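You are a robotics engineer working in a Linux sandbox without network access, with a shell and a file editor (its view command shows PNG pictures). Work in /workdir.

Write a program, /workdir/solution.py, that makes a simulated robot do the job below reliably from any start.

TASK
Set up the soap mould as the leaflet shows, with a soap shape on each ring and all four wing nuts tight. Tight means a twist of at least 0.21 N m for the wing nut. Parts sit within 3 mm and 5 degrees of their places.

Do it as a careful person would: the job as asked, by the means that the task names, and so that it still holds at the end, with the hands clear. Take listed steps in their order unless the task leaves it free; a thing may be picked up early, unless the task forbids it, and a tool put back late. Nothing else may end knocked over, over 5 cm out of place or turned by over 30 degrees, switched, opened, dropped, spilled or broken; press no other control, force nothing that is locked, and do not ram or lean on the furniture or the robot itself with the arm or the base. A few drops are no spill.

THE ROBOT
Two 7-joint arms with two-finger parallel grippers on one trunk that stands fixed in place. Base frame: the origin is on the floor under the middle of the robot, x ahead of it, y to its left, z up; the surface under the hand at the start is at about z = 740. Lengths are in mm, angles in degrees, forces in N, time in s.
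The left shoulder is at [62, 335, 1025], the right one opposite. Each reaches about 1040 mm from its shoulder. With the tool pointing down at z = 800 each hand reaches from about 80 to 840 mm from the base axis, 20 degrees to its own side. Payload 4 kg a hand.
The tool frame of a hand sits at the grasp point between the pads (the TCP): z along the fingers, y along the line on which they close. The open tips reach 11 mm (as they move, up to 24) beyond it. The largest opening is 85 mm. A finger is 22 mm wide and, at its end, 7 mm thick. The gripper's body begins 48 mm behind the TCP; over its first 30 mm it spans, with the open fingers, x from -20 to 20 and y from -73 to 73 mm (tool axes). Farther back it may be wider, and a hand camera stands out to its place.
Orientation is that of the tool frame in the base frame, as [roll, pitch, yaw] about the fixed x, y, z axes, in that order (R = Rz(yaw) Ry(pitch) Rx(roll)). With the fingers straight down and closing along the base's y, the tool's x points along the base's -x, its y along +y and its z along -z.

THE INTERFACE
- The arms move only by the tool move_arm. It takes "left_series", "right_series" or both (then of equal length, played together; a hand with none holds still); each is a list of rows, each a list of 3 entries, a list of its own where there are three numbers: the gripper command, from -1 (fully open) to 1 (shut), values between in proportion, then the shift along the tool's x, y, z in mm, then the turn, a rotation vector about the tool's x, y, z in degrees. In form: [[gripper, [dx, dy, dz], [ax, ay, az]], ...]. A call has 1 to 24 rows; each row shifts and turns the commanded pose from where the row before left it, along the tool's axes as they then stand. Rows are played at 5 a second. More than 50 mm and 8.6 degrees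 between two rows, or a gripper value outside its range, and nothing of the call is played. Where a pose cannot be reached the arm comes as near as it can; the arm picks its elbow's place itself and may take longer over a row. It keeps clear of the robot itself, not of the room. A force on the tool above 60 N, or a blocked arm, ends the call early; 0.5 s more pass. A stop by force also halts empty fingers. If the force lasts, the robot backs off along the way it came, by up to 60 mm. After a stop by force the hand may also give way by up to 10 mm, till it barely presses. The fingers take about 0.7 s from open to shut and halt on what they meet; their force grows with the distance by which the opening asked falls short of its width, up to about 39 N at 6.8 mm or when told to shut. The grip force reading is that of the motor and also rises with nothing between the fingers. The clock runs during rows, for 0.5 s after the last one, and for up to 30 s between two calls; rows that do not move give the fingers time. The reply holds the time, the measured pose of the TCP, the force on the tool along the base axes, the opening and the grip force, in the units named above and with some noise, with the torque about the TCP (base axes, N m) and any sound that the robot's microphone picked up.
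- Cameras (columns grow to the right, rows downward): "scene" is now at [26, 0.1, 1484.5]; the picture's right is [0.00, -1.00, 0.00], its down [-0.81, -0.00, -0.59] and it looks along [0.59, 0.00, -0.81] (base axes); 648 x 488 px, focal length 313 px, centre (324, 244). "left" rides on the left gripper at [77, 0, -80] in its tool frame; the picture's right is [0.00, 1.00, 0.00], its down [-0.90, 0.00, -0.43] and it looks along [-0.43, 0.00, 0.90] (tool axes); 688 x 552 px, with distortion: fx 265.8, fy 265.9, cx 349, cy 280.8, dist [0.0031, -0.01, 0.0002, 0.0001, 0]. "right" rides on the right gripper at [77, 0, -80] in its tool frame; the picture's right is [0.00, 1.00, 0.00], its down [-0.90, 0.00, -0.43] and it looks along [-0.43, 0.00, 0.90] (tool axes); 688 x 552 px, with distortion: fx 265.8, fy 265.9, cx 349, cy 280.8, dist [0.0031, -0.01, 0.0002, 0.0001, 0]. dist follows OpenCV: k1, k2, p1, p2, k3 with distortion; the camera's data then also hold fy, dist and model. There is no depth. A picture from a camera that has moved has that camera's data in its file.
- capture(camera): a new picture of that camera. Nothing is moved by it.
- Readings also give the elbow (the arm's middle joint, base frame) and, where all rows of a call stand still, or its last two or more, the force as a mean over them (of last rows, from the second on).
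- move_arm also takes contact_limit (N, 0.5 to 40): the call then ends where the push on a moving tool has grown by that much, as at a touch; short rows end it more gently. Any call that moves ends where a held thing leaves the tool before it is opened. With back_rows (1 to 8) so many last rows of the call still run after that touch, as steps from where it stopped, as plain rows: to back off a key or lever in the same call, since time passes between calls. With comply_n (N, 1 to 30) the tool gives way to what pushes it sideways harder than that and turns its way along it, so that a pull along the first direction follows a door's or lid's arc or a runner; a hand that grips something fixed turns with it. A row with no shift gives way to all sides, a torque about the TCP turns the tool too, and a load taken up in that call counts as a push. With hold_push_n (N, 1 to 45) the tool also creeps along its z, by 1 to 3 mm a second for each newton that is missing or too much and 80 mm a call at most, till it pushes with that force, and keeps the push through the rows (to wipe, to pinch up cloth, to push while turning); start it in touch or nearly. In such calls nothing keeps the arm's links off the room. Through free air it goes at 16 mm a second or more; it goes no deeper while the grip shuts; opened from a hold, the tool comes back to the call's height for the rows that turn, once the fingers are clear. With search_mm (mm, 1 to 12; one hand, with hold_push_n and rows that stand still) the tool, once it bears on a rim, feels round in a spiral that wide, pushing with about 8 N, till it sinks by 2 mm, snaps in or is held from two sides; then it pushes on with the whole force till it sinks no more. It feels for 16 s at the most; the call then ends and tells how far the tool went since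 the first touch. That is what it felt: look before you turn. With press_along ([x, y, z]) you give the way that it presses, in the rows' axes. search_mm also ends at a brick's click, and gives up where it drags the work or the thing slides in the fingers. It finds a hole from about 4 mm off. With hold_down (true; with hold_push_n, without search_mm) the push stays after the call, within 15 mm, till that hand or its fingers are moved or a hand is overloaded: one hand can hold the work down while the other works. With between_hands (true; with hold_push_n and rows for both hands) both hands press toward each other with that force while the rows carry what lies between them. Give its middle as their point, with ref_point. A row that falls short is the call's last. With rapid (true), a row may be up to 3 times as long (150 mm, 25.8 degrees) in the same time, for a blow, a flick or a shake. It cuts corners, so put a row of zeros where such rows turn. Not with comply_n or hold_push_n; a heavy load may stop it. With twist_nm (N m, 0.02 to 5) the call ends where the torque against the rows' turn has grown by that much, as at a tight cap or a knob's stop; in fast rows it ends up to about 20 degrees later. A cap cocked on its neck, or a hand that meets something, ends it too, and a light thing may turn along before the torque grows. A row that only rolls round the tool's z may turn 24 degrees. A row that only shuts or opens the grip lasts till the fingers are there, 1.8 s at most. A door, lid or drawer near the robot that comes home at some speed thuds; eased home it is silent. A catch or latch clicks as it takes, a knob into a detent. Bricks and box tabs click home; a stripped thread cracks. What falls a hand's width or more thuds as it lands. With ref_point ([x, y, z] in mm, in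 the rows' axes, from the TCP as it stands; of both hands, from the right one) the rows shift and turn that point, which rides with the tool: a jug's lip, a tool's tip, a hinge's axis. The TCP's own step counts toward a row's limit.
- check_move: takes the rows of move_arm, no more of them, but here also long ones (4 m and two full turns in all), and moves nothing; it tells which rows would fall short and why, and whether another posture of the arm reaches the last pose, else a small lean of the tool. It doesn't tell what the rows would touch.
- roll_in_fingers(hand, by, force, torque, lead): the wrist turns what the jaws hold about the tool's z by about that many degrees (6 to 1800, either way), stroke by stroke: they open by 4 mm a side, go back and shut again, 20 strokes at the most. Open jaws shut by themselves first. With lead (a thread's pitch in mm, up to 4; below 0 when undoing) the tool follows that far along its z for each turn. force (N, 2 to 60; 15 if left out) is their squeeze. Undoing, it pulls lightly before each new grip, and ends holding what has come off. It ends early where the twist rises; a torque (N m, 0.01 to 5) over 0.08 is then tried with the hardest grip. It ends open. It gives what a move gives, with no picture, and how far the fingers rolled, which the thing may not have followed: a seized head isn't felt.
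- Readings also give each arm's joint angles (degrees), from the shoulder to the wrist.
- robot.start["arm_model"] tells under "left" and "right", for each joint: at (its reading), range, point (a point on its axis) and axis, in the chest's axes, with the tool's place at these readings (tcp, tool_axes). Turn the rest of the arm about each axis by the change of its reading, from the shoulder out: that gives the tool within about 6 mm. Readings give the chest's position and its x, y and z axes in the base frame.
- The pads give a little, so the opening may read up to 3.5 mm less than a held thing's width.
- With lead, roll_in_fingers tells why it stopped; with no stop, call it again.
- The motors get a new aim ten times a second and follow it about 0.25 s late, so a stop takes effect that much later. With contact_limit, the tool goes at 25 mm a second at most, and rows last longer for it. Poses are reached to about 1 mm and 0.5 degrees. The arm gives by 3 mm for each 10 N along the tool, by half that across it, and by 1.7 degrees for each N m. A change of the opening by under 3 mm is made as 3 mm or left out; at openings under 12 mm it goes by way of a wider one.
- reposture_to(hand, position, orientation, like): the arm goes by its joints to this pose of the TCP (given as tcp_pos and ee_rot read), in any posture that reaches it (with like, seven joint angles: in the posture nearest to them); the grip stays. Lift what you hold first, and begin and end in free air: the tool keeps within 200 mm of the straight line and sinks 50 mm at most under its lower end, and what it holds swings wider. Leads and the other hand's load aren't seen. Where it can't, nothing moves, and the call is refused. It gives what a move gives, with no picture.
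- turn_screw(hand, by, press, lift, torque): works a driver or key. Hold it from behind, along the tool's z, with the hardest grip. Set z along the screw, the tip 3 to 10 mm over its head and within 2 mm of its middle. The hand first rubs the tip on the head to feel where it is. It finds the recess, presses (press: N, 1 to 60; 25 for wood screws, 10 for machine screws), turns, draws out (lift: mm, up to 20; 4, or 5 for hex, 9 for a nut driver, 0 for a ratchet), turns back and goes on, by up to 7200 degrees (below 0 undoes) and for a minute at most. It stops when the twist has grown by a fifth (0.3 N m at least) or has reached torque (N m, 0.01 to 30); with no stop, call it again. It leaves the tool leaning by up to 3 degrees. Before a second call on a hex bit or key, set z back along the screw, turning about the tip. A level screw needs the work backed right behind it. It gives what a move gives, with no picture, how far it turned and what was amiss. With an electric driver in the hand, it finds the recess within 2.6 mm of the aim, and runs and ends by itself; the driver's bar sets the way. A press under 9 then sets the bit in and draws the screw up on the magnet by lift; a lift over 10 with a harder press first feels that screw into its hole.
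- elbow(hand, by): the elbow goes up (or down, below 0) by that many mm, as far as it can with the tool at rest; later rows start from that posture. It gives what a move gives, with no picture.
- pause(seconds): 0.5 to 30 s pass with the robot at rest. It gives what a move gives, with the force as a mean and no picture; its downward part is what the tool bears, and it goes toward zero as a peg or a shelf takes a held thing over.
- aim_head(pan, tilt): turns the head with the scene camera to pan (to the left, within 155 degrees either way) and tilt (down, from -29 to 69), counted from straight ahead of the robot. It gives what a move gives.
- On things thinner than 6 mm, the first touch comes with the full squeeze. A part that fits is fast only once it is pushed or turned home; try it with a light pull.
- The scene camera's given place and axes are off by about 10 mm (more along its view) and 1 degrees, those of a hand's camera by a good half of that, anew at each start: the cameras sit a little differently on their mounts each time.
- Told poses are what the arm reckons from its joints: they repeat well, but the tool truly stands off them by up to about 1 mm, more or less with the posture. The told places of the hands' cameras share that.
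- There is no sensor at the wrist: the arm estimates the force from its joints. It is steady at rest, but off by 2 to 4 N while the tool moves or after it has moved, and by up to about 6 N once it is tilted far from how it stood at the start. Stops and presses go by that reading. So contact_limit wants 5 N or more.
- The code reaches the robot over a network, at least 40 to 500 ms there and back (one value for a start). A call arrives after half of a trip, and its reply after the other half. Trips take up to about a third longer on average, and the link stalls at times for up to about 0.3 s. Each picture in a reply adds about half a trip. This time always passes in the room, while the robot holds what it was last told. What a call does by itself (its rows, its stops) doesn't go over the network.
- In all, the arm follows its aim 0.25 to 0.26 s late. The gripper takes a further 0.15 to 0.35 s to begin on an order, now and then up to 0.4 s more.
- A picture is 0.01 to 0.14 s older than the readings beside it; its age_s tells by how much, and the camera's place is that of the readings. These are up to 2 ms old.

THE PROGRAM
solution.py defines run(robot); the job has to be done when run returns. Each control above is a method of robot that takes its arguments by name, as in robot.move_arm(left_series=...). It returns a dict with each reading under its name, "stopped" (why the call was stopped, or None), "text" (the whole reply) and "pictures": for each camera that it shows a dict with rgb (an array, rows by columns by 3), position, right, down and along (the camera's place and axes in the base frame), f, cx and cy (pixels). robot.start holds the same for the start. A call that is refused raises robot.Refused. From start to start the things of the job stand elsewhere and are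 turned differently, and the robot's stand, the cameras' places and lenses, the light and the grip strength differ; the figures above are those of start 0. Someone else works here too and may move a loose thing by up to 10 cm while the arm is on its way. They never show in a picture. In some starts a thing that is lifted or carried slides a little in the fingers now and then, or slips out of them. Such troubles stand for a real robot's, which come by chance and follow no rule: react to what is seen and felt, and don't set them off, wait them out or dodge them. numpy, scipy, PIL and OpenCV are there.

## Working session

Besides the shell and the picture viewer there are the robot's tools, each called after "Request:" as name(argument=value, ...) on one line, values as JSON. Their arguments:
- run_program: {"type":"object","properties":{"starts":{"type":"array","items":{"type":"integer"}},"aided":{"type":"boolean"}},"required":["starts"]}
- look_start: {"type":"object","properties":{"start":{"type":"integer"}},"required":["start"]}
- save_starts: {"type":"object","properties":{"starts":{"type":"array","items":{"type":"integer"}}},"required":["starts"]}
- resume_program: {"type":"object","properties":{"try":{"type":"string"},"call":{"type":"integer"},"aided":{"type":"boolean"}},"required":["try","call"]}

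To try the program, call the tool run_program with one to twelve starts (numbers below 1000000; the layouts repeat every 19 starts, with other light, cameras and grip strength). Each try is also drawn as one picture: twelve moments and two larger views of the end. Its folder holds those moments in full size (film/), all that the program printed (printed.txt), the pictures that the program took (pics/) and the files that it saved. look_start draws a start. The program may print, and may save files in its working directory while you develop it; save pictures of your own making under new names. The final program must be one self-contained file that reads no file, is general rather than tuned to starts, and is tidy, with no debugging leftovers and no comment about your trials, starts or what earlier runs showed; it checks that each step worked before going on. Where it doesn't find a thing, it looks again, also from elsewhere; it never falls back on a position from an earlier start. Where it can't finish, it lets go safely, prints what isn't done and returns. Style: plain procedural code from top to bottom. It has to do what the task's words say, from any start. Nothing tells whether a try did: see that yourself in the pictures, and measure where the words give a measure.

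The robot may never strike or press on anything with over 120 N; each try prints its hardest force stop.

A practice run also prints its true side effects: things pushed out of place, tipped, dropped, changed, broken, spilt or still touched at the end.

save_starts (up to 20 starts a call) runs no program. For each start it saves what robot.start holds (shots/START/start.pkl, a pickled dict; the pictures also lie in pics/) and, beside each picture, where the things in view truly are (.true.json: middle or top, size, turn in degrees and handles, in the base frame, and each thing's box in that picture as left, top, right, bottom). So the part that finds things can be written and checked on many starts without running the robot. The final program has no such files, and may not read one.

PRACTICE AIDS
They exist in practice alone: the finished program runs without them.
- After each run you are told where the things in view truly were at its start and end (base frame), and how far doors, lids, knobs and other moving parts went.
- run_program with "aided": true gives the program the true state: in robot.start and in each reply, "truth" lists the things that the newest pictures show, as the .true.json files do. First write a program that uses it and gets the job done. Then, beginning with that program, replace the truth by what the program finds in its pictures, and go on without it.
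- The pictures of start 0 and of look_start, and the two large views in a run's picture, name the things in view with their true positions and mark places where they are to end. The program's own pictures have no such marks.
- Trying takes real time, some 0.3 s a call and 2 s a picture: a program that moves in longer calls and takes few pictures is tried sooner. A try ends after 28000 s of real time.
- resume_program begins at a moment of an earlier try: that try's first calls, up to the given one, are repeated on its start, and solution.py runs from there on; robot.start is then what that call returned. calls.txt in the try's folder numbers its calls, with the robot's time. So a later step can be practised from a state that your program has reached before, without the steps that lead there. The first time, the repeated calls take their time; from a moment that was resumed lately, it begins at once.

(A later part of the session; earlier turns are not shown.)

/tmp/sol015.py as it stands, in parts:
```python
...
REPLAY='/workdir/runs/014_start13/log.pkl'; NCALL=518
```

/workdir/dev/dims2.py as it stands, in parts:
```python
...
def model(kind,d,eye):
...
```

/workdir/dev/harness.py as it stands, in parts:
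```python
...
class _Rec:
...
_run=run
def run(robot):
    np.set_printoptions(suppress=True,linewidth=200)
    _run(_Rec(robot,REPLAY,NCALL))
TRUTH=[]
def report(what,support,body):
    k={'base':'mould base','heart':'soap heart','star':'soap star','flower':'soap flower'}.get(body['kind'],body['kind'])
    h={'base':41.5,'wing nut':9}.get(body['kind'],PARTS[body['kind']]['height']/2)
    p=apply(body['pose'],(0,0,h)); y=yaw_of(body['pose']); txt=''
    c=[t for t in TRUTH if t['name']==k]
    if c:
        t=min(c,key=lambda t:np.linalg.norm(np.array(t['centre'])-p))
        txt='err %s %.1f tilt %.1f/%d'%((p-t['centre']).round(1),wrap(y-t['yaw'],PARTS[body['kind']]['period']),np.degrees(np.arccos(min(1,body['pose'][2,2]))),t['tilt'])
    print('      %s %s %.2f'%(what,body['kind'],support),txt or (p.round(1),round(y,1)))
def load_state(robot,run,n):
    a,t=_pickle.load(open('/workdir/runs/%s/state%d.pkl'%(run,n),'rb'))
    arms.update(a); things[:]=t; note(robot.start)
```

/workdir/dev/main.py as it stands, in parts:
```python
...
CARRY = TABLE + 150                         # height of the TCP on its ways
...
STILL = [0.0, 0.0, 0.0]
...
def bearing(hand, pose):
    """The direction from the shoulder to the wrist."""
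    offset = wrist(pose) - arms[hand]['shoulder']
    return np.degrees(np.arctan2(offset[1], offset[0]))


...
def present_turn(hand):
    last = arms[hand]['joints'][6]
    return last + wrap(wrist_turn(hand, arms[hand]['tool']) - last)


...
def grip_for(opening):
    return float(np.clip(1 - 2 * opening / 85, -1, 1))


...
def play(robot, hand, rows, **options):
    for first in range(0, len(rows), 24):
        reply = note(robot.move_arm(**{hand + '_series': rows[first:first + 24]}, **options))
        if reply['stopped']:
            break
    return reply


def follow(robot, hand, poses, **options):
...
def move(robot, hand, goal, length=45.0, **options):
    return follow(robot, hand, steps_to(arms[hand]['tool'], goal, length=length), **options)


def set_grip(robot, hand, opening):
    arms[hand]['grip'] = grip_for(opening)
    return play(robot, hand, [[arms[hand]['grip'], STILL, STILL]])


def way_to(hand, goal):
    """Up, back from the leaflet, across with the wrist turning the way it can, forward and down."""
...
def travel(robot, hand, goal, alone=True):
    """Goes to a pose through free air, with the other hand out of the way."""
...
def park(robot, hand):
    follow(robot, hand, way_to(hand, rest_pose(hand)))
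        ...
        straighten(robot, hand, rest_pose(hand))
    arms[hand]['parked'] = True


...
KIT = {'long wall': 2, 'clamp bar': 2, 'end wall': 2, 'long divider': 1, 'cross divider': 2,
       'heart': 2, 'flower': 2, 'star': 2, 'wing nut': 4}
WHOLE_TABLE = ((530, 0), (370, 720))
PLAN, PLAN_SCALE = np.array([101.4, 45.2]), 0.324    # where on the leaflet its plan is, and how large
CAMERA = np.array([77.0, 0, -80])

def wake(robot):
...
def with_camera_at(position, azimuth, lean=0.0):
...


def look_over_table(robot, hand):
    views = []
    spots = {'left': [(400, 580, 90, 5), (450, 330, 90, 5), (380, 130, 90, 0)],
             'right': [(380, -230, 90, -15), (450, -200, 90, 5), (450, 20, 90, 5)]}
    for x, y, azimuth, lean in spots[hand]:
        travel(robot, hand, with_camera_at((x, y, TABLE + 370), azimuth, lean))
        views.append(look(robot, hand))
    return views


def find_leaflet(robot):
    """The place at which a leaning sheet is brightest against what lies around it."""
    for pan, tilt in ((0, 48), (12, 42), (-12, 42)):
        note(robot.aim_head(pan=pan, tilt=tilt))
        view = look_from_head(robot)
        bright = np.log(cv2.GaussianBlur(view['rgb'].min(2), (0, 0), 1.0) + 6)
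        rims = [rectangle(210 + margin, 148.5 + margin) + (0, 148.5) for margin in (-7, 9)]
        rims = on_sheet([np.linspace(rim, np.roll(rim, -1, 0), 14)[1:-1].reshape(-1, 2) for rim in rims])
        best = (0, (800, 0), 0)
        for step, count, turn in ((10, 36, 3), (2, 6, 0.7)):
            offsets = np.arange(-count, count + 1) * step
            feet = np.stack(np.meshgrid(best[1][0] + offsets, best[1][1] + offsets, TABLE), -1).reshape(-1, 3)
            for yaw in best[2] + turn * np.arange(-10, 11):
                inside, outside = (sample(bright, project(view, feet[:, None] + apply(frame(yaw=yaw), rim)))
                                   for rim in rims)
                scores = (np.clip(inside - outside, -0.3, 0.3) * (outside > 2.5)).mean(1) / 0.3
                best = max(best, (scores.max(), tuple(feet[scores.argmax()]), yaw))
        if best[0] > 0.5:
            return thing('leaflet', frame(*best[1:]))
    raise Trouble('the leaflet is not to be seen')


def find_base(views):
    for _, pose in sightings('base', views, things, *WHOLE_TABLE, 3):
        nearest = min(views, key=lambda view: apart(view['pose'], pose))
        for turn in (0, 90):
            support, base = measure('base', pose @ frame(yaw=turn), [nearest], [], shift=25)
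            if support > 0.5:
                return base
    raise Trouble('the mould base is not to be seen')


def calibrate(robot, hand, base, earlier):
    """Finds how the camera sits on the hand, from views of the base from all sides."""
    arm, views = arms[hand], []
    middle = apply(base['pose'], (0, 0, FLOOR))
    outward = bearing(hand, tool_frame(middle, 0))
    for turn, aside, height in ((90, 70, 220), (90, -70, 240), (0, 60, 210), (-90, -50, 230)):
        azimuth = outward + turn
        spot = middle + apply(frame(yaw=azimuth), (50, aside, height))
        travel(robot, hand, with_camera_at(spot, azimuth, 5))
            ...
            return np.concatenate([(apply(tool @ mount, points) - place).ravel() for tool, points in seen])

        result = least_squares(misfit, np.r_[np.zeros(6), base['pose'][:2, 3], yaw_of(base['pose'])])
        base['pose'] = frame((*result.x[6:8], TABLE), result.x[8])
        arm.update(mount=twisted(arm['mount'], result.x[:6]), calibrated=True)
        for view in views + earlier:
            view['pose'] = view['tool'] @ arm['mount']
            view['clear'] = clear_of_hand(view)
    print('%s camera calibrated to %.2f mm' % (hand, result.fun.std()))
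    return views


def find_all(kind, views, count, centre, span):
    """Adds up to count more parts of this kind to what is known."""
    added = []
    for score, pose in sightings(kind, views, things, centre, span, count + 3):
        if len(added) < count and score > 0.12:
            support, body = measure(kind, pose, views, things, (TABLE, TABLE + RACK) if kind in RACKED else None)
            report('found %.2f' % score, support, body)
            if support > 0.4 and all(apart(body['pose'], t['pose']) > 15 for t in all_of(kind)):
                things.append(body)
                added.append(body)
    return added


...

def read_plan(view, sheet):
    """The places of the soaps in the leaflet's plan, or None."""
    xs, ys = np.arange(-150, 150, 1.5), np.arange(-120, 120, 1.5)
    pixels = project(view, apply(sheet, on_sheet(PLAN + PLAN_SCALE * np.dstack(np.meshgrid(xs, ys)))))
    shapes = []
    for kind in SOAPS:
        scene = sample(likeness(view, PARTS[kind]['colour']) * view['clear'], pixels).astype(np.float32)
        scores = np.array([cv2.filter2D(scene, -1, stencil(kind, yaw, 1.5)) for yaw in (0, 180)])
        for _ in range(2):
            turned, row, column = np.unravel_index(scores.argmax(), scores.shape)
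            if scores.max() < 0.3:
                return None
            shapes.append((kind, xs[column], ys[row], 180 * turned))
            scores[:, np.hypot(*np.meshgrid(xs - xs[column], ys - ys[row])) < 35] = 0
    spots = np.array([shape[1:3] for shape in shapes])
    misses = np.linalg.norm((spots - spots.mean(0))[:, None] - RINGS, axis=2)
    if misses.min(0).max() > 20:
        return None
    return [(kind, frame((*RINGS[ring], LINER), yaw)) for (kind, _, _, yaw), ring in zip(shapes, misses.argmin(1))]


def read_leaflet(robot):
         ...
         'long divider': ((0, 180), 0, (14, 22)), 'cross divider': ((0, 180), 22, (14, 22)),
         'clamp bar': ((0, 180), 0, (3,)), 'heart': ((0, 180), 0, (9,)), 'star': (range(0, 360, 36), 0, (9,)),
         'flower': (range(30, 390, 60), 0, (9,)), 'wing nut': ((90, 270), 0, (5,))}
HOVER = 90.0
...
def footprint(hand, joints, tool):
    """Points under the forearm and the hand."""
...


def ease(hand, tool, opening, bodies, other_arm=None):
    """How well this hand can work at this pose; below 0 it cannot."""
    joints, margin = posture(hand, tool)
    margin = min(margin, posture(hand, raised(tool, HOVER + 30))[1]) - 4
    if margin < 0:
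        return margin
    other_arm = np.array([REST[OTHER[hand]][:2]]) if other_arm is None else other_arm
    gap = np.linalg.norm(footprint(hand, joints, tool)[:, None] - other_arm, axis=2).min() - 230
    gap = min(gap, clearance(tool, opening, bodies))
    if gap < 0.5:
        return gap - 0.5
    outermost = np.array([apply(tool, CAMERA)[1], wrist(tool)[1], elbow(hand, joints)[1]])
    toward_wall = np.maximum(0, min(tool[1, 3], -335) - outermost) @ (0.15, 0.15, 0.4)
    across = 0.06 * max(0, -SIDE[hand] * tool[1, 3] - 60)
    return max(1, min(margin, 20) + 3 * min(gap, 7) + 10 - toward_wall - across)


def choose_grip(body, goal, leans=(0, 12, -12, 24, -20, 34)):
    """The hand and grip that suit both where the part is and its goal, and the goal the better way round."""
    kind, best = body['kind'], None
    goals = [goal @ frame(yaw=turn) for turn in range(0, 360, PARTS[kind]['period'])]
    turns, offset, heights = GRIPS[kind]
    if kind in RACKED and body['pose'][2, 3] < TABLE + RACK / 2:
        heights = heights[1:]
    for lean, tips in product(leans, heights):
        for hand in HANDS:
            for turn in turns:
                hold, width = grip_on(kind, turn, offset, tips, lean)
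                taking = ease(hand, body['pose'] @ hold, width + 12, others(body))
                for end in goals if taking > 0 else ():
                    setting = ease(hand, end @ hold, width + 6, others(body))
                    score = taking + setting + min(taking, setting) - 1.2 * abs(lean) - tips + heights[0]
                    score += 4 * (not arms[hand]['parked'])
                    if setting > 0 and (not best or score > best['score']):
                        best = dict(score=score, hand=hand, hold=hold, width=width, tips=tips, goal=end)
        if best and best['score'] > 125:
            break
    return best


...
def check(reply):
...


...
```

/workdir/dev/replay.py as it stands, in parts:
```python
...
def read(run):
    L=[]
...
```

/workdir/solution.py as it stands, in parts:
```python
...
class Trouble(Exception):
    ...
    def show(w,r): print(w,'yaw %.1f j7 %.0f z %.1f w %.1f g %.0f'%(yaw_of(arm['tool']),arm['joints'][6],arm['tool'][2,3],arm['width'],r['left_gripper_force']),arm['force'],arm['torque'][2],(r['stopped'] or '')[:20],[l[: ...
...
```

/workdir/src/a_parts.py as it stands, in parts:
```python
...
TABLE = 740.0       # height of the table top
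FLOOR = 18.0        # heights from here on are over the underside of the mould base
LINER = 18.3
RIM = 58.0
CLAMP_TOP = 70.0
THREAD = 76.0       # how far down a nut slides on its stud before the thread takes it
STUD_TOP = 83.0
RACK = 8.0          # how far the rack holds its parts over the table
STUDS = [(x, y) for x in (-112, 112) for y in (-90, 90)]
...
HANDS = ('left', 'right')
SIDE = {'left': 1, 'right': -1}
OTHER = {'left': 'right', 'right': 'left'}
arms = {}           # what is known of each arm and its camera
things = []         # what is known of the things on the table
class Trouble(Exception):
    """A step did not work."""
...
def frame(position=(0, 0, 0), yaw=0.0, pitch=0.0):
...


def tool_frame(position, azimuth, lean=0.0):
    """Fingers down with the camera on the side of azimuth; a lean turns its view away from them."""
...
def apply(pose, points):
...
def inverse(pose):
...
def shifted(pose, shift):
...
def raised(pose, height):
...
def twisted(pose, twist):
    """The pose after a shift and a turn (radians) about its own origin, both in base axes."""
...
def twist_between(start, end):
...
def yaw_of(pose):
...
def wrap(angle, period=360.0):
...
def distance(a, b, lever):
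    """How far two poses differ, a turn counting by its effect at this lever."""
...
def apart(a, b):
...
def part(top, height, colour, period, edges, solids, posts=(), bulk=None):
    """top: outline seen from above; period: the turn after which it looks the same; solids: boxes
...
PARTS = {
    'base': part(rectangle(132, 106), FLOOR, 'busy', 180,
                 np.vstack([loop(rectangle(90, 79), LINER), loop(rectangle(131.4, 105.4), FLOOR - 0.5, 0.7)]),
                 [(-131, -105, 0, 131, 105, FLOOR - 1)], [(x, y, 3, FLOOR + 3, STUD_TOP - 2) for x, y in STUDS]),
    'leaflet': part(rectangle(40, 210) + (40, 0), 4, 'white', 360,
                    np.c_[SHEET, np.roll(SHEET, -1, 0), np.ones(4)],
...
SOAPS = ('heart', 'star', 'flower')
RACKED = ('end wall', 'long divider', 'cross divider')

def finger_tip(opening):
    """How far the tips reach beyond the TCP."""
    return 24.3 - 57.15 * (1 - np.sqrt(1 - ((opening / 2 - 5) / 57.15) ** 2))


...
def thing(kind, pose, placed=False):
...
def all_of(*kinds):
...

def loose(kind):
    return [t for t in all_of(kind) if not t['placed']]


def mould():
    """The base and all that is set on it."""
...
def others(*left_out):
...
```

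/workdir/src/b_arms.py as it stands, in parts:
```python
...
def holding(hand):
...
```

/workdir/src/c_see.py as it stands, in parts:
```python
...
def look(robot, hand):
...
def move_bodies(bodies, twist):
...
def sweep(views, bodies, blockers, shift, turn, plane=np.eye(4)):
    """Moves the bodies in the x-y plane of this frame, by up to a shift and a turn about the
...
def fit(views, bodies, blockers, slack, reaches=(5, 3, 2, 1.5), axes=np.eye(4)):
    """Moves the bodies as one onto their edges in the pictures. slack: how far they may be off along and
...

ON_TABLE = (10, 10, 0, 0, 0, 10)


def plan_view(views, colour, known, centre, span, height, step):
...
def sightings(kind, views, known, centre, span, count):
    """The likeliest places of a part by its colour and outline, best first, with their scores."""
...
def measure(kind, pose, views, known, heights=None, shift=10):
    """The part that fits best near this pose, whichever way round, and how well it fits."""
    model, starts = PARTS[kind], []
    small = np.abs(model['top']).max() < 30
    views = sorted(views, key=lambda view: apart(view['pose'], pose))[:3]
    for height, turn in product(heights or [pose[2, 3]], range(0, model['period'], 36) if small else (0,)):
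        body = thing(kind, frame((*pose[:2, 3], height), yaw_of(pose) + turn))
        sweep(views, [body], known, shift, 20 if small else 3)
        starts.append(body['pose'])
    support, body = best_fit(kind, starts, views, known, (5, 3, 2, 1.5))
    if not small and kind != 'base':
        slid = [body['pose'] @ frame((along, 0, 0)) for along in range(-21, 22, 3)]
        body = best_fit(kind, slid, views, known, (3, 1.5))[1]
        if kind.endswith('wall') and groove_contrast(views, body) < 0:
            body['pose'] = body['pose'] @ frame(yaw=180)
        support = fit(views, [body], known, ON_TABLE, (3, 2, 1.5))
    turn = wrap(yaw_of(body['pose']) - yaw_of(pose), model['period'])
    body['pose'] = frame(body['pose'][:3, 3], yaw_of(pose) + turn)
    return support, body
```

```bash
cd /workdir; python3 - <<'E'
p='src/d_survey.py'; s=open(p).read()
a=s.index("def look_over_table("); b=s.index("def find_leaflet(")
s=s[:a]+'''def look_over_table(robot, hand, tour=0):
    views = []
    for x, y, azimuth, lean in TOURS[hand][tour]:
        travel(robot, hand, with_camera_at((x, y, TABLE + 370), azimuth, lean))
        views.append(look(robot, hand))
    return views


def look_around(robot, centre):
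    hand, views = 'left' if centre[1] > 0 else 'right', []
    for aside in (50, -50):
        spot = np.clip(centre + (aside, 30), (400, -230), (620, 600))
        travel(robot, hand, with_camera_at((*spot, TABLE + 350), 90, 5))
        views.append(look(robot, hand))
    return views


'''+s[b:]
s=s.replace('''CAMERA = np.array''','''# Two rounds of looks over the table for each hand: the camera's x and y, its azimuth and its lean.
TOURS = {'left': ([(400, 580, 90, 5), (450, 330, 90, 5), (380, 130, 90, 0)],
                  [(600, 560, 60, 5), (600, 300, 0, 0), (330, 330, 140, 5)]),
         'right': ([(380, -230, 90, -15), (450, -200, 90, 5), (450, 20, 90, 5)],
                   [(600, -250, 60, -10), (600, -60, 0, 0), (350, -200, 140, 5)])}
CAMERA = np.array''')
a=s.index("def find_base("); b=s.index("def calibrate(")
s=s[:a]+'''def find_base(views, centre, span):
    known = others(*mould())
    for _, pose in sightings('base', views, known, centre, span, 3):
        nearest = min(views, key=lambda view: apart(view['pose'], pose))
        for turn in (0, 90):
            support, base = measure('base', pose @ frame(yaw=turn), [nearest], [], shift=25)
            if support > 0.5:
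                return base


'''+s[b:]
s=s.replace("    print('%s camera calibrated to %.2f mm' % (hand, result.fun.std()))\n","    print('%s camera calibrated to %.2f mm' % (hand, result.fun.std()))  # dev\n")
a=s.index("def find_all("); b=s.index("def read_plan(")
s=s[:a]+'''def missing():
    return [kind for kind, count in KIT.items() if len(all_of(kind)) < count]


def find_missing(views, centre, span):
    """Adds to what is known the missing parts that show in this stretch of the table."""
    for kind in missing():
        count, found = KIT[kind] - len(all_of(kind)), []
        for score, pose in sightings(kind, views, things, centre, span, count + 3):
            if score > 0.12 and sum(support > 0.7 for support, _ in found) < count:
                found.append(measure(kind, pose, views, things, (TABLE, TABLE + RACK) if kind in RACKED else None))
                report('found %.2f' % score, *found[-1])  # dev
        for support, body in sorted(found, key=lambda result: -result[0]):
            if support > 0.55 and kind in missing() and all(apart(body['pose'], t['pose']) > 15 for t in all_of(kind)):
                things.append(body)


def survey(robot):
    leaflet = find_leaflet(robot)
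    things.append(leaflet)
    for tour in (0, 1):
        views = {'left': look_over_table(robot, 'left', tour)}
        base = find_base(views['left'], *WHOLE_TABLE)
        if base:
            break
    else:
        raise Trouble('the mould base is not to be seen')
    things.append(base)
    views['left'] += calibrate(robot, 'left', base, views['left'])
    views['right'] = look_over_table(robot, 'right')
    views['right'] += calibrate(robot, 'right', base, views['right'])
    views = views['left'] + views['right']
    sweep(views, [leaflet], [], 25, 3)
    fit(views, [leaflet], [], ON_TABLE)
    find_missing(views, *WHOLE_TABLE)
    things.extend(thing('rack', raised(t['pose'], TABLE - t['pose'][2, 3])) for t in all_of('long divider'))


def find_mould_anew(robot):
    base = all_of('base')[0]
    views = look_around(robot, base['pose'][:2, 3])
    sweep(views, mould(), [], 15, 3)
    if fit(views, mould(), [], ON_TABLE) < 0.55:
        seen = find_base(views, base['pose'][:2, 3], (150, 150))
        if seen:
            turn = wrap(yaw_of(seen['pose']) - yaw_of(base['pose']), 180)
            move_bodies(mould(), np.r_[seen['pose'][:3, 3] - base['pose'][:3, 3], 0, 0, np.radians(turn)])
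        if fit(views, mould(), [], ON_TABLE) < 0.5:
            raise Trouble('the mould is not to be found')


def take_stock(robot, kind, centre):
    """Sets right what is known round this spot, then looks over the whole table while a part of this kind is missing."""
    views = look_around(robot, centre)
    for body in loose(*KIT):
        if np.linalg.norm(body['pose'][:2, 3] - centre) < 130:
            support, seen = measure(body['kind'], body['pose'], views, others(body))
            report('stock', support, seen)  # dev
            body['pose'] = seen['pose']
            if support < 0.55:
                things[:] = others(body)
    find_missing(views, centre, (170, 170))
    for tour, hand in product((0, 1), HANDS):
        if kind in missing():
            find_missing(look_over_table(robot, hand, tour), *WHOLE_TABLE)


'''+s[b:]
open(p,'w').write(s)

p='src/a_parts.py'; s=open(p).read()
s=s.replace("def loose(kind):\n    return [t for t in all_of(kind) if not t['placed']]","def loose(*kinds):\n    return [t for t in all_of(*kinds) if not t['placed']]")
open(p,'w').write(s)

p='src/e_grip.py'; s=open(p).read()
s=s.replace("'heart': ((0, 180), 0, (9,))","'heart': (range(0, 360, 90), 0, (9,))").replace("'wing nut': ((90, 270), 0, (5,))","'wing nut': (range(0, 360, 90), 0, (3,))")
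s=s.replace("""    across = 0.06 * max(0, -SIDE[hand] * tool[1, 3] - 60)
    return max(1, min(margin, 20) + 3 * min(gap, 7) + 10 - toward_wall - across)
""","""    toward_back = 0.15 * max(0, apply(tool, CAMERA)[0] - 800)
    across = 0.06 * max(0, -SIDE[hand] * tool[1, 3] - 60)
    return max(1, min(margin, 20) + 3 * min(gap, 7) + 10 - toward_wall - toward_back - across)
""")
s=s.replace('''def choose_grip(body, goal, leans=(0, 12, -12, 24, -20, 34)):
    """The hand and grip that suit both where the part is and its goal, and the goal the better way round."""
    kind, best = body['kind'], None
    goals = [goal @ frame(yaw=turn) for turn in range(0, 360, PARTS[kind]['period'])]
''','''def choose_grip(body, goals):
    """The hand and grip that suit both where the part is and one of these goals, or None."""
    kind, best = body['kind'], None
''').replace("product(leans, heights)","product((0, 12, -12, 24, -20, 34), heights)")
s+='''

def free_spots(kind):
    """Places on the table with room for this part and the hand, those in easy reach first."""
    base, room = all_of('base')[0]['pose'], np.abs(PARTS[kind]['top']).max() + 40
    spots = [frame((base[0, 3] + x, y, TABLE)) for x in range(-50, 200, 25) for y in range(-350, 400, 25)]
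    for body in things:
        bulk, local = PARTS[body['kind']]['bulk'], inverse(body['pose'])
        middles = apply(local, [spot[:3, 3] for spot in spots])[:, None, :2]
        gaps = np.maximum(bulk[:, :2] - middles, middles - bulk[:, 3:5]).max(2).min(1)
        spots = [spot for spot, gap in zip(spots, gaps) if gap > room] or spots[:1]
    return sorted(spots, key=lambda spot: np.hypot(spot[0, 3] - 450, spot[1, 3]))


def choose_relay(body, goals):
    """A grip that takes the part to a free spot from which it can get to its goal, or None."""
    for spot in free_spots(body['kind'])[:30:4]:
        for turn in range(0, 360, 45):
            grip = choose_grip(body, [spot @ frame(yaw=turn)])
            onward = grip and choose_grip(thing(body['kind'], grip['goal']), goals)
            if onward and onward['score'] > 60:
                return grip
'''
open(p,'w').write(s)
E
cat > src/f_handle.py <<'E'


# ---------------------------------------------------------------- taking and setting parts

def lower(robot, hand, depth):
    """Goes straight down, till the hand meets something."""
    return move(robot, hand, raised(arms[hand]['tool'], -depth), 2.5, contact_limit=8)


def release(robot, hand):
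    if arms[hand]['grip'] == 1:
        set_grip(robot, hand, arms[hand]['width'] + 7)
    move(robot, hand, raised(arms[hand]['tool'], np.clip(CARRY + 60 - arms[hand]['tool'][2, 3], 0, HOVER)), 15)
    set_grip(robot, hand, 85)


def line_up(robot, hand, body, goal):
    """Brings the held part's underside to this pose. The joints stick against small turns, so
    a tilt is left as it is, and a turn is made by way of a larger one."""
    size = np.abs(PARTS[body['kind']]['top']).max()
    for _ in range(6):
        now = arms[hand]['tool'] @ body['held']
        shift, turn = goal[:3, 3] - now[:3, 3], wrap(yaw_of(goal) - yaw_of(now))
        askew = abs(np.radians(turn)) * size > 0.28
        if not askew and np.hypot(*shift[:2]) < 0.4 and abs(shift[2]) < 1.5:
            break
        shift[:2] *= 0.7
        turns = (np.sign(turn) * -1.0, 0.7 * turn) if askew else (0,)
        follow(robot, hand, [twisted(now, np.r_[shift, 0, 0, np.radians(by)]) @ inverse(body['held']) for by in turns])
    print('      line up', _, shift.round(2), round(turn, 2))  # dev


def watch(robot, hand, target):
    """Posts this hand's camera to see an upright plate from the side. False if there is no room."""
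    busy = arms[OTHER[hand]]
    other_arm, options = footprint(OTHER[hand], busy['joints'], busy['tool']), []
    for direction, (reach, lean) in product(range(0, 360, 15), ((350, -15), (370, -28))):
        broadside = abs(np.sin(np.radians(direction - yaw_of(target))))
        pose = with_camera_at(apply(frame(target[:3, 3], direction), (reach, 0, 240)), direction, lean)
        if broadside > 0.45 and SIDE[hand] * (pose[1, 3] - target[1, 3]) > 0 and pose[0, 3] > 230:
            score = ease(hand, pose, 85, things, other_arm)
            if score > 25:
                options.append((score + 15 * broadside, pose))
    if options:
        arms[hand]['parked'] = False
        if not follow(robot, hand, way_to(hand, max(options, key=lambda option: option[0])[1])):
            return True
        print('      WATCH FAILED')  # dev
    park(robot, hand)
    return False


def side_view(robot, hand, held):
    """A picture from the watching hand, its pose set right by the mould in it; none if that does not show."""
    view, seen = look(robot, hand), [dict(t) for t in mould()]
    sweep([view], seen, [held], 5, 1)
    support = fit([view], seen, [held], (5, 5, 2, 0.2, 0.2, 3))
    print('      side view %.2f' % support, twist_between(all_of('base')[0]['pose'], seen[0]['pose'])[:3].round(1))  # dev
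    view['pose'] = all_of('base')[0]['pose'] @ inverse(seen[0]['pose']) @ view['pose']
    return [view] if support > 0.45 else []


def measure_in_hand(views, body):
    """Updates how the part sits in the fingers, and tells how well it is seen there. The hand's own
    camera, whose view comes first, cannot tell the height and tilt of a thin part."""
    tool, results = views[0]['tool'], []
    trials = [(0, 0, (1, 1, 0, 0, 0, 1))] if len(views) == 1 else []
    if len(views) > 1 or body['kind'] not in RACKED:
        trials += [(shift, turn, (3, 1, 3, 0, 3, 1)) for shift, turn in ((0, 0), (8, 6), (14, 22))]
    for shift, turn, slack in trials:
        seen = thing(body['kind'], tool @ body['held'])
        if shift:
            sweep(views[-1:], [seen], others(body), shift, turn, tool[:, [2, 0, 1, 3]])
        fit(views, [seen], others(body), slack, (5, 3, 2, 1.5, 1.5), tool)
        support = np.mean([fit([view], [dict(seen)], others(body), np.zeros(6), (1.5,)) for view in views])
        results.append((support - 0.03 * len(results), seen))
    print('      trials', [round(r[0], 2) for r in results])  # dev
    support, seen = max(results, key=lambda result: result[0])
    body.update(pose=seen['pose'], held=inverse(tool) @ seen['pose'])
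    return support


def take(robot, body, grip):
    """Grips and lifts the part. False if it is found to lie otherwise than the grip was chosen for."""
    hand, hold, kind = grip['hand'], grip['hold'], body['kind']
    travel(robot, hand, raised(body['pose'] @ hold, HOVER))
    support, seen = measure(kind, body['pose'], [look(robot, hand)], others(body))
    report('hover', support, seen)  # dev
    if support < 0.55:
        raise Trouble('the %s is not where it was' % kind)
    change, body['pose'] = distance(body['pose'], seen['pose'], 60), seen['pose']
    if change > 8:
        return False
    arms[hand]['grip'] = grip_for(grip['width'] + 12)
    above = PARTS[kind]['bulk'][:, 5].max() - grip['tips'] + 14
    check(move(robot, hand, raised(body['pose'] @ hold, above), 15))
    support = fit([look(robot, hand)], [body], others(body), (1, 1, 0, 0, 0, 1))
    report('near', support, body)  # dev
    if support < 0.45:
        raise Trouble('the %s is not where it was' % kind)
    move(robot, hand, raised(body['pose'] @ hold, above - 6))
    if move(robot, hand, body['pose'] @ hold, 4, contact_limit=8):
        raise Trouble('the fingers met something beside the %s' % kind)
    opening = arms[hand]['width']
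    set_grip(robot, hand, 0)
    print('      width', arms[hand]['width'], round(grip['width'], 1))  # dev
    if abs(arms[hand]['width'] - grip['width']) > 2.5:
        set_grip(robot, hand, opening)
        raise Trouble('the %s is not square in the fingers' % kind)
    body.update(held=inverse(hold), taken_from=body['pose'])
    if move(robot, hand, raised(arms[hand]['tool'], 20), 7):
        raise Trouble('the %s did not come up' % kind)
    return True


def set_down(robot, hand, body, spot):
    travel(robot, hand, raised(spot @ inverse(body['held']), 45))
    line_up(robot, hand, body, raised(spot, 18))
    lower(robot, hand, 20)
    release(robot, hand)
    body['pose'] = spot


def see_held(robot, hand, body, watched):
    """Measures the mould and the held part in fresh pictures."""
    view, before = look(robot, hand), body['held']
    body['pose'] = view['tool'] @ body['held']
    seen = fit([view], mould(), [body], ON_MOULD)
    if seen < 0.45:
        raise Trouble('the mould is not where it was')
    held = measure_in_hand([view] + (side_view(robot, OTHER[hand], body) if watched else []), body)
    slid = twist_between(before, body['held'])  # dev
    print('      held %.2f mould %.2f slid' % (held, seen), slid[:3].round(1), np.degrees(slid[3:]).round(1))  # dev
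    report('      ', held, body)  # dev
    if held < 0.4:
        raise Trouble('the %s is not to be seen in the fingers' % body['kind'])
    return view


def aim(robot, hand, body, anchor, place, height, watched):
    """Brings the held part level and this high over its place, as the cameras see it."""
    for _ in range(6):
        view = see_held(robot, hand, body, watched)
        if anchor['kind'] == 'stud':
            was = anchor['pose']  # dev
            support = fit([view], [anchor], [body], (1.5, 1.5, 0, 0, 0, 0))
            print('      stud %.2f' % support, twist_between(was, anchor['pose'])[:2].round(1))  # dev
        goal = raised(anchor['pose'] @ place, height)
        error = twist_between(body['pose'], goal)
        print('      off', error[:3].round(1), np.degrees(error[3:]).round(1))  # dev
        if np.linalg.norm(error[:3]) < 4 and np.degrees(np.linalg.norm(error[3:5])) < (3 if is_small(body['kind']) else 1.3):
            return
        if move(robot, hand, goal @ inverse(body['held']), 5, contact_limit=10):
            check(move(robot, hand, raised(arms[hand]['tool'], 10)))
    raise Trouble('the %s cannot be held still over its place' % body['kind'])


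def wiggle(robot, hand, size):
    """Sinks slowly while swaying along and across the part, so that an end that has caught slips in."""
    start = arms[hand]['tool']
    phases = np.linspace(0, 2 * np.pi, 25)[1:]
    shifts = np.c_[0.8 * size * np.sin(2 * phases), size * np.sin(3 * phases), -phases]
    poses = [shifted(start, shift) for shift in apply(frame(yaw=yaw_of(start)), shifts)]
    stopped = follow(robot, hand, poses, contact_limit=12)
    if stopped:
        move(robot, hand, raised(start, arms[hand]['tool'][2, 3] - start[2, 3] + 1))
    print('      wiggle', size, (arms[hand]['tool'][:3, 3] - start[:3, 3]).round(1), bool(stopped), arms[hand]['force'])  # dev


def feel_home(robot, hand, body, goal, entry):
    """Lowers the held part to its place. False if it stays caught on the way."""
    arm, home = arms[hand], (goal @ inverse(body['held']))[2, 3]
    line_up(robot, hand, body, raised(goal, entry + 5))
    for height, size in ((entry - 2, 1.5), (-2.5, 1.5), (-2.5, 2.2), (-2.5, 3), (-2.5, 0)):
        lower(robot, hand, arm['tool'][2, 3] - home - height)
        print('      lowered to %.1f' % (arm['tool'][2, 3] - home), arm['force'])  # dev
        if arm['tool'][2, 3] - home < 3:
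            return True
        if size and body['kind'] not in SOAPS:
            wiggle(robot, hand, size)
    return False


def is_home(body, goal):
    """Whether the part, as last measured, is well within what the job allows."""
    miss = twist_between(goal, body['pose'])
    turn, tilt = np.degrees(abs(miss[5])), np.linalg.norm(miss[3:5])
    high = miss[2] + tilt * np.abs(PARTS[body['kind']]['top']).max()
    print('      home?', body['kind'], miss[:3].round(1), np.degrees(miss[3:]).round(1), round(high, 1))  # dev
    return np.hypot(*miss[:2]) < 2.2 and high < 3.5 and (turn < 3.5 or body['kind'] == 'wing nut')


def put(robot, body, grip, anchor, entry):
    """Sets the held part on its place. entry: how far over that its underside first meets the mould."""
    hand, kind, place = grip['hand'], body['kind'], inverse(anchor['pose']) @ grip['goal']
    high = max(entry + 25, TABLE + STUD_TOP + 25 - grip['goal'][2, 3])
    travel(robot, hand, raised(grip['goal'] @ inverse(body['held']), high))
    watched = not is_small(kind) and watch(robot, OTHER[hand], raised(grip['goal'], entry + 20))
    for _ in range(3):
        aim(robot, hand, body, anchor, place, entry + (25 if kind == 'wing nut' else 5), watched)
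        if feel_home(robot, hand, body, anchor['pose'] @ place, entry):
            if not watched:
                break
            see_held(robot, hand, body, watched)
            if is_home(body, anchor['pose'] @ place):
                break
        depth = (anchor['pose'] @ place @ inverse(body['held']))[2, 3] + entry + 25 - arms[hand]['tool'][2, 3]
        check(move(robot, hand, raised(arms[hand]['tool'], depth), 6))
    else:
        raise Trouble('the %s does not go home' % kind)
    release(robot, hand)
    view = look(robot, hand)
    body['pose'] = anchor['pose'] @ place
    fit([view], mould(), [body], ON_MOULD)
    support, seen = measure(kind, anchor['pose'] @ place, [view], mould(), shift=3) if is_small(kind) else (None, body)
    support = fit([view], [seen], mould(), (2, 2, 0, 0, 0, 2))
    body['pose'] = seen['pose']
    report('placed', support, body)  # dev
    if support < 0.45 or not is_home(body, anchor['pose'] @ place):
        raise Trouble('the %s has not stayed in its place' % kind)
    body.update(placed=True, place=inverse(all_of('base')[0]['pose']) @ anchor['pose'] @ place)
    if kind != 'wing nut':
        body['pose'] = anchor['pose'] @ place


def recover(robot, kind, body):
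    """Frees the hands, and finds the mould and the part again."""
    centre = body['pose'][:2, 3] if body else all_of('base')[0]['pose'][:2, 3]
    for hand in HANDS:
        if holding(hand):
            set_down(robot, hand, body, body['taken_from'])
            centre = body['pose'][:2, 3]
        elif arms[hand]['grip'] > -1:
            centre = arms[hand]['tool'][:2, 3]
            release(robot, hand)
    find_mould_anew(robot)
    take_stock(robot, kind, centre)


def set_part(robot, kind, anchor, place, entry):
    """Sets a part of this kind on a place given in the anchor's frame."""
    turns = range(0, 360, 45 if kind == 'wing nut' else PARTS[kind]['period'])
    for _ in range(8):
        body = None
        try:
            goals = [anchor['pose'] @ place @ frame(yaw=turn) for turn in turns]
            at_hand = [t for t in loose(kind) if apart(t['pose'], goals[0]) < 25] or loose(kind)
            options = [(grip, t) for t in at_hand for grip in [choose_grip(t, goals)] if grip]
            relays = [] if options else [(grip, t) for t in at_hand for grip in [choose_relay(t, goals)] if grip]
            if not options + relays:
                raise Trouble('no %s is within reach' % kind)
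            grip, body = max(options + relays, key=lambda option: option[0]['score'])
            print(kind, grip['hand'], round(grip['score']), 'RELAY' if relays else '')  # dev
            if take(robot, body, grip):
                if options:
                    return put(robot, body, grip, anchor, entry)
                set_down(robot, grip['hand'], body, grip['goal'])
        except Trouble as trouble:
            print('Trying again: %s.' % trouble)
            recover(robot, kind, body)
    raise Trouble('a %s cannot be set' % kind)
E
cat > src/g_nuts.py <<'E'


# ---------------------------------------------------------------- tightening the nuts

TIGHT = 0.5         # N m: over twice what is asked, as the arm reads a twist only roughly
HUB = 14.7


def wound(hand):
    """How far the hand is turned clockwise from having its camera away from the shoulder."""
    return SIDE[hand] * present_turn(hand)


def roll(robot, hand, by, height, step, **options):
    """Turns clockwise about the fingers while going to this height."""
    count = int(np.ceil(abs(by) / step))
    row = [[0.0, 0.0, float(arms[hand]['tool'][2, 3] - height) / count], [0.0, 0.0, float(by) / count]]
    return play(robot, hand, [row] * count, **options)


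def snug(robot, hand):
    """Turns on in small steps while the nut resists. True once it resists with the twist wanted."""
    twists = []
    for _ in range(18):
        play(robot, hand, [[STILL, [0.0, 0.0, 4.0]], [STILL, STILL], [STILL, STILL]])
        twists.append(arms[hand]['twist'])
        if len(twists) > 1 and np.mean(twists[-2:]) > TIGHT:
            print('      snug', twists)  # dev
            return True
        if len(twists) > 3 and np.mean(twists[-3:]) < 0.15 or wound(hand) > 165:
            break
    print('      not snug', twists)  # dev
    return False


def run_down(robot, hand):
    """Turns the nut between the open fingers by half turns. True once it is tight."""
    height = arms[hand]['tool'][2, 3]
    for _ in range(30):
        set_grip(robot, hand, 0)
        if abs(arms[hand]['width'] - HUB) > 3:
            print('      hub width', arms[hand]['width'])  # dev
            break
        resists = roll(robot, hand, max(80 - wound(hand), 10), height - 1.5, 12, twist_nm=0.35)
        print('      stroke', _, round(wound(hand)), arms[hand]['twist'], arms[hand]['force'], bool(resists))  # dev
        if resists and snug(robot, hand):
            return True
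        if wound(hand) > 20:
            set_grip(robot, hand, 44)
            roll(robot, hand, -180, height, 22.5)
    return False


def tighten(robot, nut):
    hold = frame((0, 0, CLAMP_TOP + 4 + finger_tip(HUB)))

    def tool_at(hand, turn):
        spot = (*nut['pose'][:2, 3], TABLE + hold[2, 3])
        return tool_frame(spot, bearing(hand, tool_frame(spot, 0)) - turn)

    hand = max(HANDS, key=lambda hand: min(ease(hand, tool_at(hand, turn), 44, loose(*KIT) + all_of('leaflet'))
                                           for turn in range(-100, 141, 30)))
    for _ in range(4):
        travel(robot, hand, raised(tool_at(hand, -90), 50))
        view = look(robot, hand)
        if fit([view], mould(), [], ON_MOULD) < 0.45:
            find_mould_anew(robot)
            continue
        support, seen = measure('wing nut', nut['pose'], [view], others(nut), TABLE + np.arange(CLAMP_TOP, 78, 2), 2)
        report('on stud', support, seen)  # dev
        if support < 0.5:
            continue
        nut['pose'] = frame((*seen['pose'][:2, 3], seen['pose'][2, 3]), yaw_of(seen['pose']))
        turn = wrap(yaw_of(tool_at(hand, -70)) - yaw_of(nut['pose']), 180) - 70
        arms[hand]['grip'] = grip_for(44)
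        travel(robot, hand, raised(tool_at(hand, turn), 25))
        tight = not move(robot, hand, tool_at(hand, turn), 4, contact_limit=8) and run_down(robot, hand)
        set_grip(robot, hand, 44)
        release(robot, hand)
        if tight:
            support, seen = measure('wing nut', nut['pose'], [look(robot, hand)], others(nut), TABLE + np.arange(CLAMP_TOP, 78, 2), 2)
            report('tight', support, seen)  # dev
            nut['pose'] = seen['pose']
            return
    raise Trouble('a wing nut cannot be tightened')
E
cat > src/z_run.py <<'E'


# ---------------------------------------------------------------- the job

def run(robot):
    wake(robot)
    survey(robot)
    plan = read_leaflet(robot)
    base = all_of('base')[0]
    for y, yaw in ((-90, 0), (90, 180)):
        set_part(robot, 'long wall', base, frame((0, y, FLOOR), yaw), STUD_TOP - FLOOR)
    for x, yaw in ((97, 90), (-97, -90)):
        set_part(robot, 'end wall', base, frame((x, 0, FLOOR), yaw), 40)
    set_part(robot, 'long divider', base, frame((0, 0, LINER)), 40)
    for x in (31, -31):
        set_part(robot, 'cross divider', base, frame((x, 0, LINER), 90), 40)
    for kind, place in plan:
        set_part(robot, kind, base, place, 45)
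    for x in (112, -112):
        set_part(robot, 'clamp bar', base, frame((x, 0, RIM), 90), STUD_TOP - RIM)
    nuts(robot)


def nuts(robot):
    base = all_of('base')[0]
    things.extend(thing('stud', base['pose'] @ frame((x, y, CLAMP_TOP)), placed=True) for x, y in STUDS)
    for stud in all_of('stud'):
        set_part(robot, 'wing nut', stud, frame((0, 0, THREAD - CLAMP_TOP)), STUD_TOP - THREAD)
    for nut in all_of('wing nut'):
        tighten(robot, nut)
    for hand in HANDS:
        park(robot, hand)
E
python3 - <<'E'
p='/workdir/src/c_see.py'; s=open(p).read()
s=s.replace("ON_TABLE = (10, 10, 0, 0, 0, 10)\n","ON_TABLE = (10, 10, 0, 0, 0, 10)\nON_MOULD = (5, 5, 0.3, 0.02, 0.02, 3)\n")
s=s.replace("    small = np.abs(model['top']).max() < 30\n","    small = is_small(kind)\n")
s=s.replace("product(heights or [pose[2, 3]],","product([pose[2, 3]] if heights is None else heights,")
open(p,'w').write(s)
p='/workdir/src/a_parts.py'; s=open(p).read()
s=s.replace("def finger_tip(","def is_small(kind):\n    return np.abs(PARTS[kind]['top']).max() < 30\n\n\ndef finger_tip(")
open(p,'w').write(s)
p='/workdir/dev/harness.py'; s=open(p).read()
s=s.replace("""    _run(_Rec(robot,REPLAY,NCALL))
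""","""    import io,contextlib,sys
    f=open('debug.txt','w',buffering=1); rec=_Rec(robot,REPLAY,NCALL)
    try:
        with contextlib.redirect_stdout(f):
            try: _run(rec)
            except Exception: _tb.print_exc(file=f)
    finally:
        f.close(); L=open('debug.txt').read().split('\\n')
        print('\\n'.join(l[:150] for l in L if l[:6] in ('Trying','Not do','Done: ','Traceb') or 'Error' in l or 'Trouble' in l or 'SHORT' in l or 'FAILED' in l or 'RELAY' in l)[-900:])
""")
s=s.replace("    c=[t for t in TRUTH if t['name']==k]","    c=[t for t in TRUTH if t['name']==k and (k!='wing nut' or np.linalg.norm(np.array(t['centre'])-p)<20)]")
s=s.replace("(p.round(1),round(y,1)))","'at %s %.1f'%(p.round(1),y))")
open(p,'w').write(s)
E
cat > dev/exp2.py <<'E'

def run(robot):
    load_state(robot,RUN,CALL)
    for t in things: t['placed']=t.get('placed',False)
    nuts(robot)
E
cat src/[a-z]_*.py dev/exp2.py dev/harness.py > solution.py; echo "RUN='014_start13'; CALL=518" >> solution.py; python3 -m pyflakes dev/main.py 2>&1 | head -3; python3 -c "import ast;ast.parse(open('solution.py').read())"
```

```text
python3.13: No module named pyflakes
```

Request:
resume_program(try="014_start13", call=518, aided=true)

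```text
start 13: the program ran to its end; ended at 1705 s after 385 calls; force stops 0; side effects: none; picture: runs/023_start13/film.png
truly, at the start (base frame, mm): mould base middle [494.0, -76.0, 781.0], turned -170.0 degrees; long divider middle [438.0, -351.0, 768.0], turned -95.0 degrees; long wall middle [362.0, 365.0, 760.0], turned 85.0 degrees; end wall middle [472.0, -353.0, 768.0], turned -95.0 degrees; cross divider middle [375.0, -345.0, 768.0], turned -95.0 degrees; clamp bar middle [512.0, 259.0, 746.0], turned -84.0 degrees; long wall middle [452.0, 289.0, 760.0], turned 89.0 degrees; end wall middle [651.0, -322.0, 760.0], turned 89.0 degrees; cross divider middle [406.0, -348.0, 768.0], turned -95.0 degrees; clamp bar middle [575.0, 219.0, 746.0], turned -93.0 degrees; soap heart middle [745.0, -350.0, 752.0], turned -171.0 degrees; soap star middle [608.0, -476.0, 752.0], turned 101.0 degrees; soap flower middle [607.0, -268.0, 752.0], turned 30.0 degrees; soap flower middle [581.0, -368.0, 752.0], turned -19.0 degrees; soap star middle [733.0, -408.0, 752.0], turned 39.0 degrees; soap heart middle [717.0, -254.0, 752.0], turned -89.0 degrees
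truly, at the end (base frame, mm): mould base middle [494.0, -76.0, 781.0], turned -169.0 degrees; long divider middle [495.0, -77.0, 778.0], turned -169.0 degrees; long wall middle [478.0, 13.0, 778.0], turned -169.0 degrees; end wall middle [399.0, -94.0, 778.0], turned -79.0 degrees; cross divider middle [464.0, -83.0, 778.0], turned -79.0 degrees; clamp bar middle [384.0, -97.0, 804.0], turned -79.0 degrees; long wall middle [511.0, -165.0, 778.0], turned 11.0 degrees; end wall middle [590.0, -59.0, 778.0], turned 101.0 degrees; cross divider middle [525.0, -71.0, 778.0], turned -79.0 degrees; clamp bar middle [604.0, -56.0, 804.0], turned 101.0 degrees; soap heart middle [549.0, -25.0, 770.0], turned -170.0 degrees; soap star middle [487.0, -36.0, 770.0], turned -98.0 degrees; soap flower middle [425.0, -48.0, 770.0], turned -109.0 degrees; soap flower middle [563.0, -106.0, 770.0], turned -50.0 degrees; soap star middle [503.0, -115.0, 770.0], turned 10.0 degrees; soap heart middle [442.0, -128.0, 770.0], turned 10.0 degrees
```

```bash
cd /workdir; grep -v stroke runs/023_start13/debug.txt | cut -c1-150; grep stroke runs/023_start13/debug.txt | head -14
```

```text
wing nut right 146 
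      hover wing nut 0.90 at [475.5 121.9 749. ] 89.0
      near wing nut 0.87 at [475.9 121.6 749. ] 89.4
      width 14.7 14.6
      trials [np.float64(0.76), np.float64(0.73), np.float64(0.7), np.float64(0.69)]
      held 0.76 mould 0.72 slid [-0.6  0.3 -0. ] [ 0.  -0.   0.3]
             wing nut 0.76 at [ 398.9 -185.9  855.5] 9.8
      stud 0.76 [-1.   0.7]
      off [0.8 2.1 1.2] [-0.   0.3  0.5]
      line up 5 [ 0.2  -0.48 -0.86] 0.42
      lowered to 5.1 [-0.3  1.6 -0.9]
      wiggle 1.5 [ 0.3  0.3 -5.7] False [-0.2  1.1  3.9]
      lowered to -0.6 [-1.3  0.5  8.8]
      placed wing nut 0.89 at [ 400.7 -184.   825. ] 10.1
      home? wing nut [ 0.6  0.2 -0. ] [-0.2 -0.1 -0.5] 0.1
wing nut left 153 
      hover wing nut 0.90 at [604.7 357.5 749. ] 131.9
      near wing nut 0.88 at [604.8 357.2 749. ] 132.2
      width 14.7 14.6
      trials [np.float64(0.71), np.float64(0.69), np.float64(0.67), np.float64(0.64)]
      held 0.71 mould 0.73 slid [0.8 0.  0. ] [-0.   0.  -0.2]
             wing nut 0.71 at [370.1  -9.  858.7] 10.7
      stud 0.67 [0.4 0.6]
      off [-2.   1.6 -0.5] [ 0.1 -0.  -0.3]
      line up 2 [ 0.25  0.28 -0.27] -0.31
      lowered to 5.1 [2.1 0.4 0.9]
      wiggle 1.5 [ 0.2  0.7 -6.3] False [0.9 2.6 2.8]
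      lowered to -1.2 [0.6 3.  5.1]
      placed wing nut 0.88 at [368.9  -6.4 826.5] 8.9
      home? wing nut [ 0.1 -0.2 -0. ] [-0.2 -0.1 -1.2] 0.1
wing nut left 133 
      hover wing nut 0.80 at [645.7 306.1 749. ] 67.5
      near wing nut 0.75 at [645.5 306.1 749. ] 67.1
      width 32.8 32.6
      trials [np.float64(0.83), np.float64(0.79), np.float64(0.76), np.float64(0.73)]
      held 0.83 mould 0.62 slid [-0.7  0.  -0. ] [ 0.   0.  -0.7]
             wing nut 0.83 at [ 619.2 -144.6  858. ] -124.0
      stud 0.76 [-1.   1.2]
      off [ 1.1  0.2 -0.9] [ 0.1 -0.1 -0.9]
      line up 1 [ 0.07 -0.27 -0.22] -0.9
      lowered to 4.0 [ 0.7 -0.2  0.9]
      wiggle 1.5 [ 0.3  0.4 -4.9] False [-0.3  1.9  1.8]
      lowered to -0.9 [-0.7  2.2  3.5]
      placed wing nut 0.84 at [ 620.4 -144.2  824.5] -124.7
      home? wing nut [ 0.4 -0.6 -0. ] [-0.2 -0.1  0.1] 0.1
wing nut left 157 
      hover wing nut 0.80 at [630.4 246.3 749. ] 30.1
      near wing nut 0.82 at [630.3 246.1 749. ] 29.7
      width 14.7 14.6
      trials [np.float64(0.72), np.float64(0.68), np.float64(0.69), np.float64(0.66)]
      held 0.72 mould 0.72 slid [-0.4 -0.1 -0. ] [-0.   0.   0.4]
             wing nut 0.72 at [589.5  32.  857.3] 10.1
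      stud 0.63 [-0.4  0.4]
      off [-0.8  0.8  0.3] [0.2 0.1 0. ]
      line up 1 [-0.35 -0.01 -0.08] 0.04
      lowered to 4.0 [ 0.6 -0.7  1.3]
      wiggle 1.5 [ 0.1  0.8 -4.3] False [-1.2  2.3  4.2]
      lowered to -0.3 [-2.7  3.2  8.7]
      placed wing nut 0.83 at [588.6  33.3 825.6] 10.2
      home? wing nut [-0.1  0.3 -0. ] [-0.2  0.   0. ] 0.1
      on stud wing nut 0.79 at [366.3  -8.2 821. ] 9.3
  # 153 move_arm left {'twist_nm': 0.35} t 1161.6 [366.9, -7.4, 838.4] [-179.9, 0.1, -51.3] w 14.7 F [-0.3, -0.5, 0.8] M [0.18, -0.01, -0.12] stopped 
      snug [0.36, 0.27, 0.39, 0.27, 0.35, 0.39, 0.63]
      tight wing nut 0.87 at [367.4  -8.7 823. ] -50.7
      on stud wing nut 0.83 at [ 620.8 -142.5  825. ] -124.3
  # 222 move_arm right {'twist_nm': 0.35} t 1325.2 [621.2, -142.2, 838.8] [180.0, -0.1, -4.1] w 14.7 F [0.2, 1.3, 1.0] M [-0.33, 0.32, -0.06] stopped 
      snug [0.05, 0.37, 0.39, 0.3, 0.42, 0.43, 0.34, 0.62, 0.6]
      tight wing nut 0.84 at [ 622.4 -143.3  823. ] 168.6
  # 237 move_arm right {} t 1347.6 [338.2, -324.5, 1033.6] [178.4, 1.9, 88.9] w 85.1 F [0.2, 1.0, 0.7] M [-0.04, 0.2, 0.03] stopped in row 17 (right h
      on stud wing nut 0.81 at [586.5  31.5 821. ] 10.4
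  # 293 move_arm left {'twist_nm': 0.35} t 1502.3 [586.8, 34.3, 838.0] [-179.8, 0.4, -47.2] w 14.7 F [0.6, 1.4, 2.0] M [0.12, 0.3, -0.12] stopped in r
      snug [0.2, 0.23, 0.25, 0.36, 0.5, 0.47, 0.44, 0.39, 0.5, 0.56]
      tight wing nut 0.80 at [587.5  33.  821. ] -57.4
      on stud wing nut 0.82 at [ 401.4 -184.   825. ] 10.2
  # 317 move_arm right {'twist_nm': 0.35} t 1544.5 [401.5, -184.2, 838.6] [-180.0, 0.1, -56.8] w 14.7 F [0.5, 0.1, 1.3] M [-0.06, 0.24, 0.33] stopped 
      not snug [0.11, 0.11, 0.16, 0.16]
  # 369 move_arm right {'twist_nm': 0.35} t 1676.4 [401.3, -184.3, 838.2] [-179.7, 0.0, -42.2] w 14.7 F [0.3, 0.9, 0.5] M [-0.26, 0.27, -0.19] stopped
      snug [0.09, 0.29, 0.32, 0.16, 0.5, 0.29, 0.37, 0.53, 0.49]
      tight wing nut 0.88 at [ 401.1 -184.5  819. ] -49.2
  # 384 move_arm right {} t 1697.9 [345.5, -277.2, 1005.0] [-179.8, -0.3, 52.6] w 84.7 F [0.4, 1.1, 0.1] M [-0.29, 0.08, 0.04] stopped in row 19 (righ
      stroke 0 80 0.0 [3.2 5.3 2.8] False
      stroke 1 80 0.07 [3.1 2.9 0.1] False
      stroke 2 80 -0.01 [0.7 2.7 3. ] False
      stroke 3 80 -0.09 [2.6 2.5 3. ] False
      stroke 4 80 -0.14 [1.3 4.1 2.4] False
      stroke 5 80 0.06 [2.3 3.  3.8] False
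      stroke 6 80 -0.09 [1.7 3.  3.3] False
      stroke 7 80 0.01 [1.8 2.4 2.4] False
      stroke 8 80 0.04 [2.9 2.9 0.5] False
      stroke 9 80 0.04 [-1.   0.1  4.7] False
      stroke 10 80 -0.08 [-0.1  0.6  3.7] False
      stroke 11 80 -0.02 [-0.1 -0.3  4.4] False
      stroke 12 3 -0.12 [-0.3 -0.5  0.8] True
      stroke 0 81 0.2 [-3.4 -1.7  2.4] False
```

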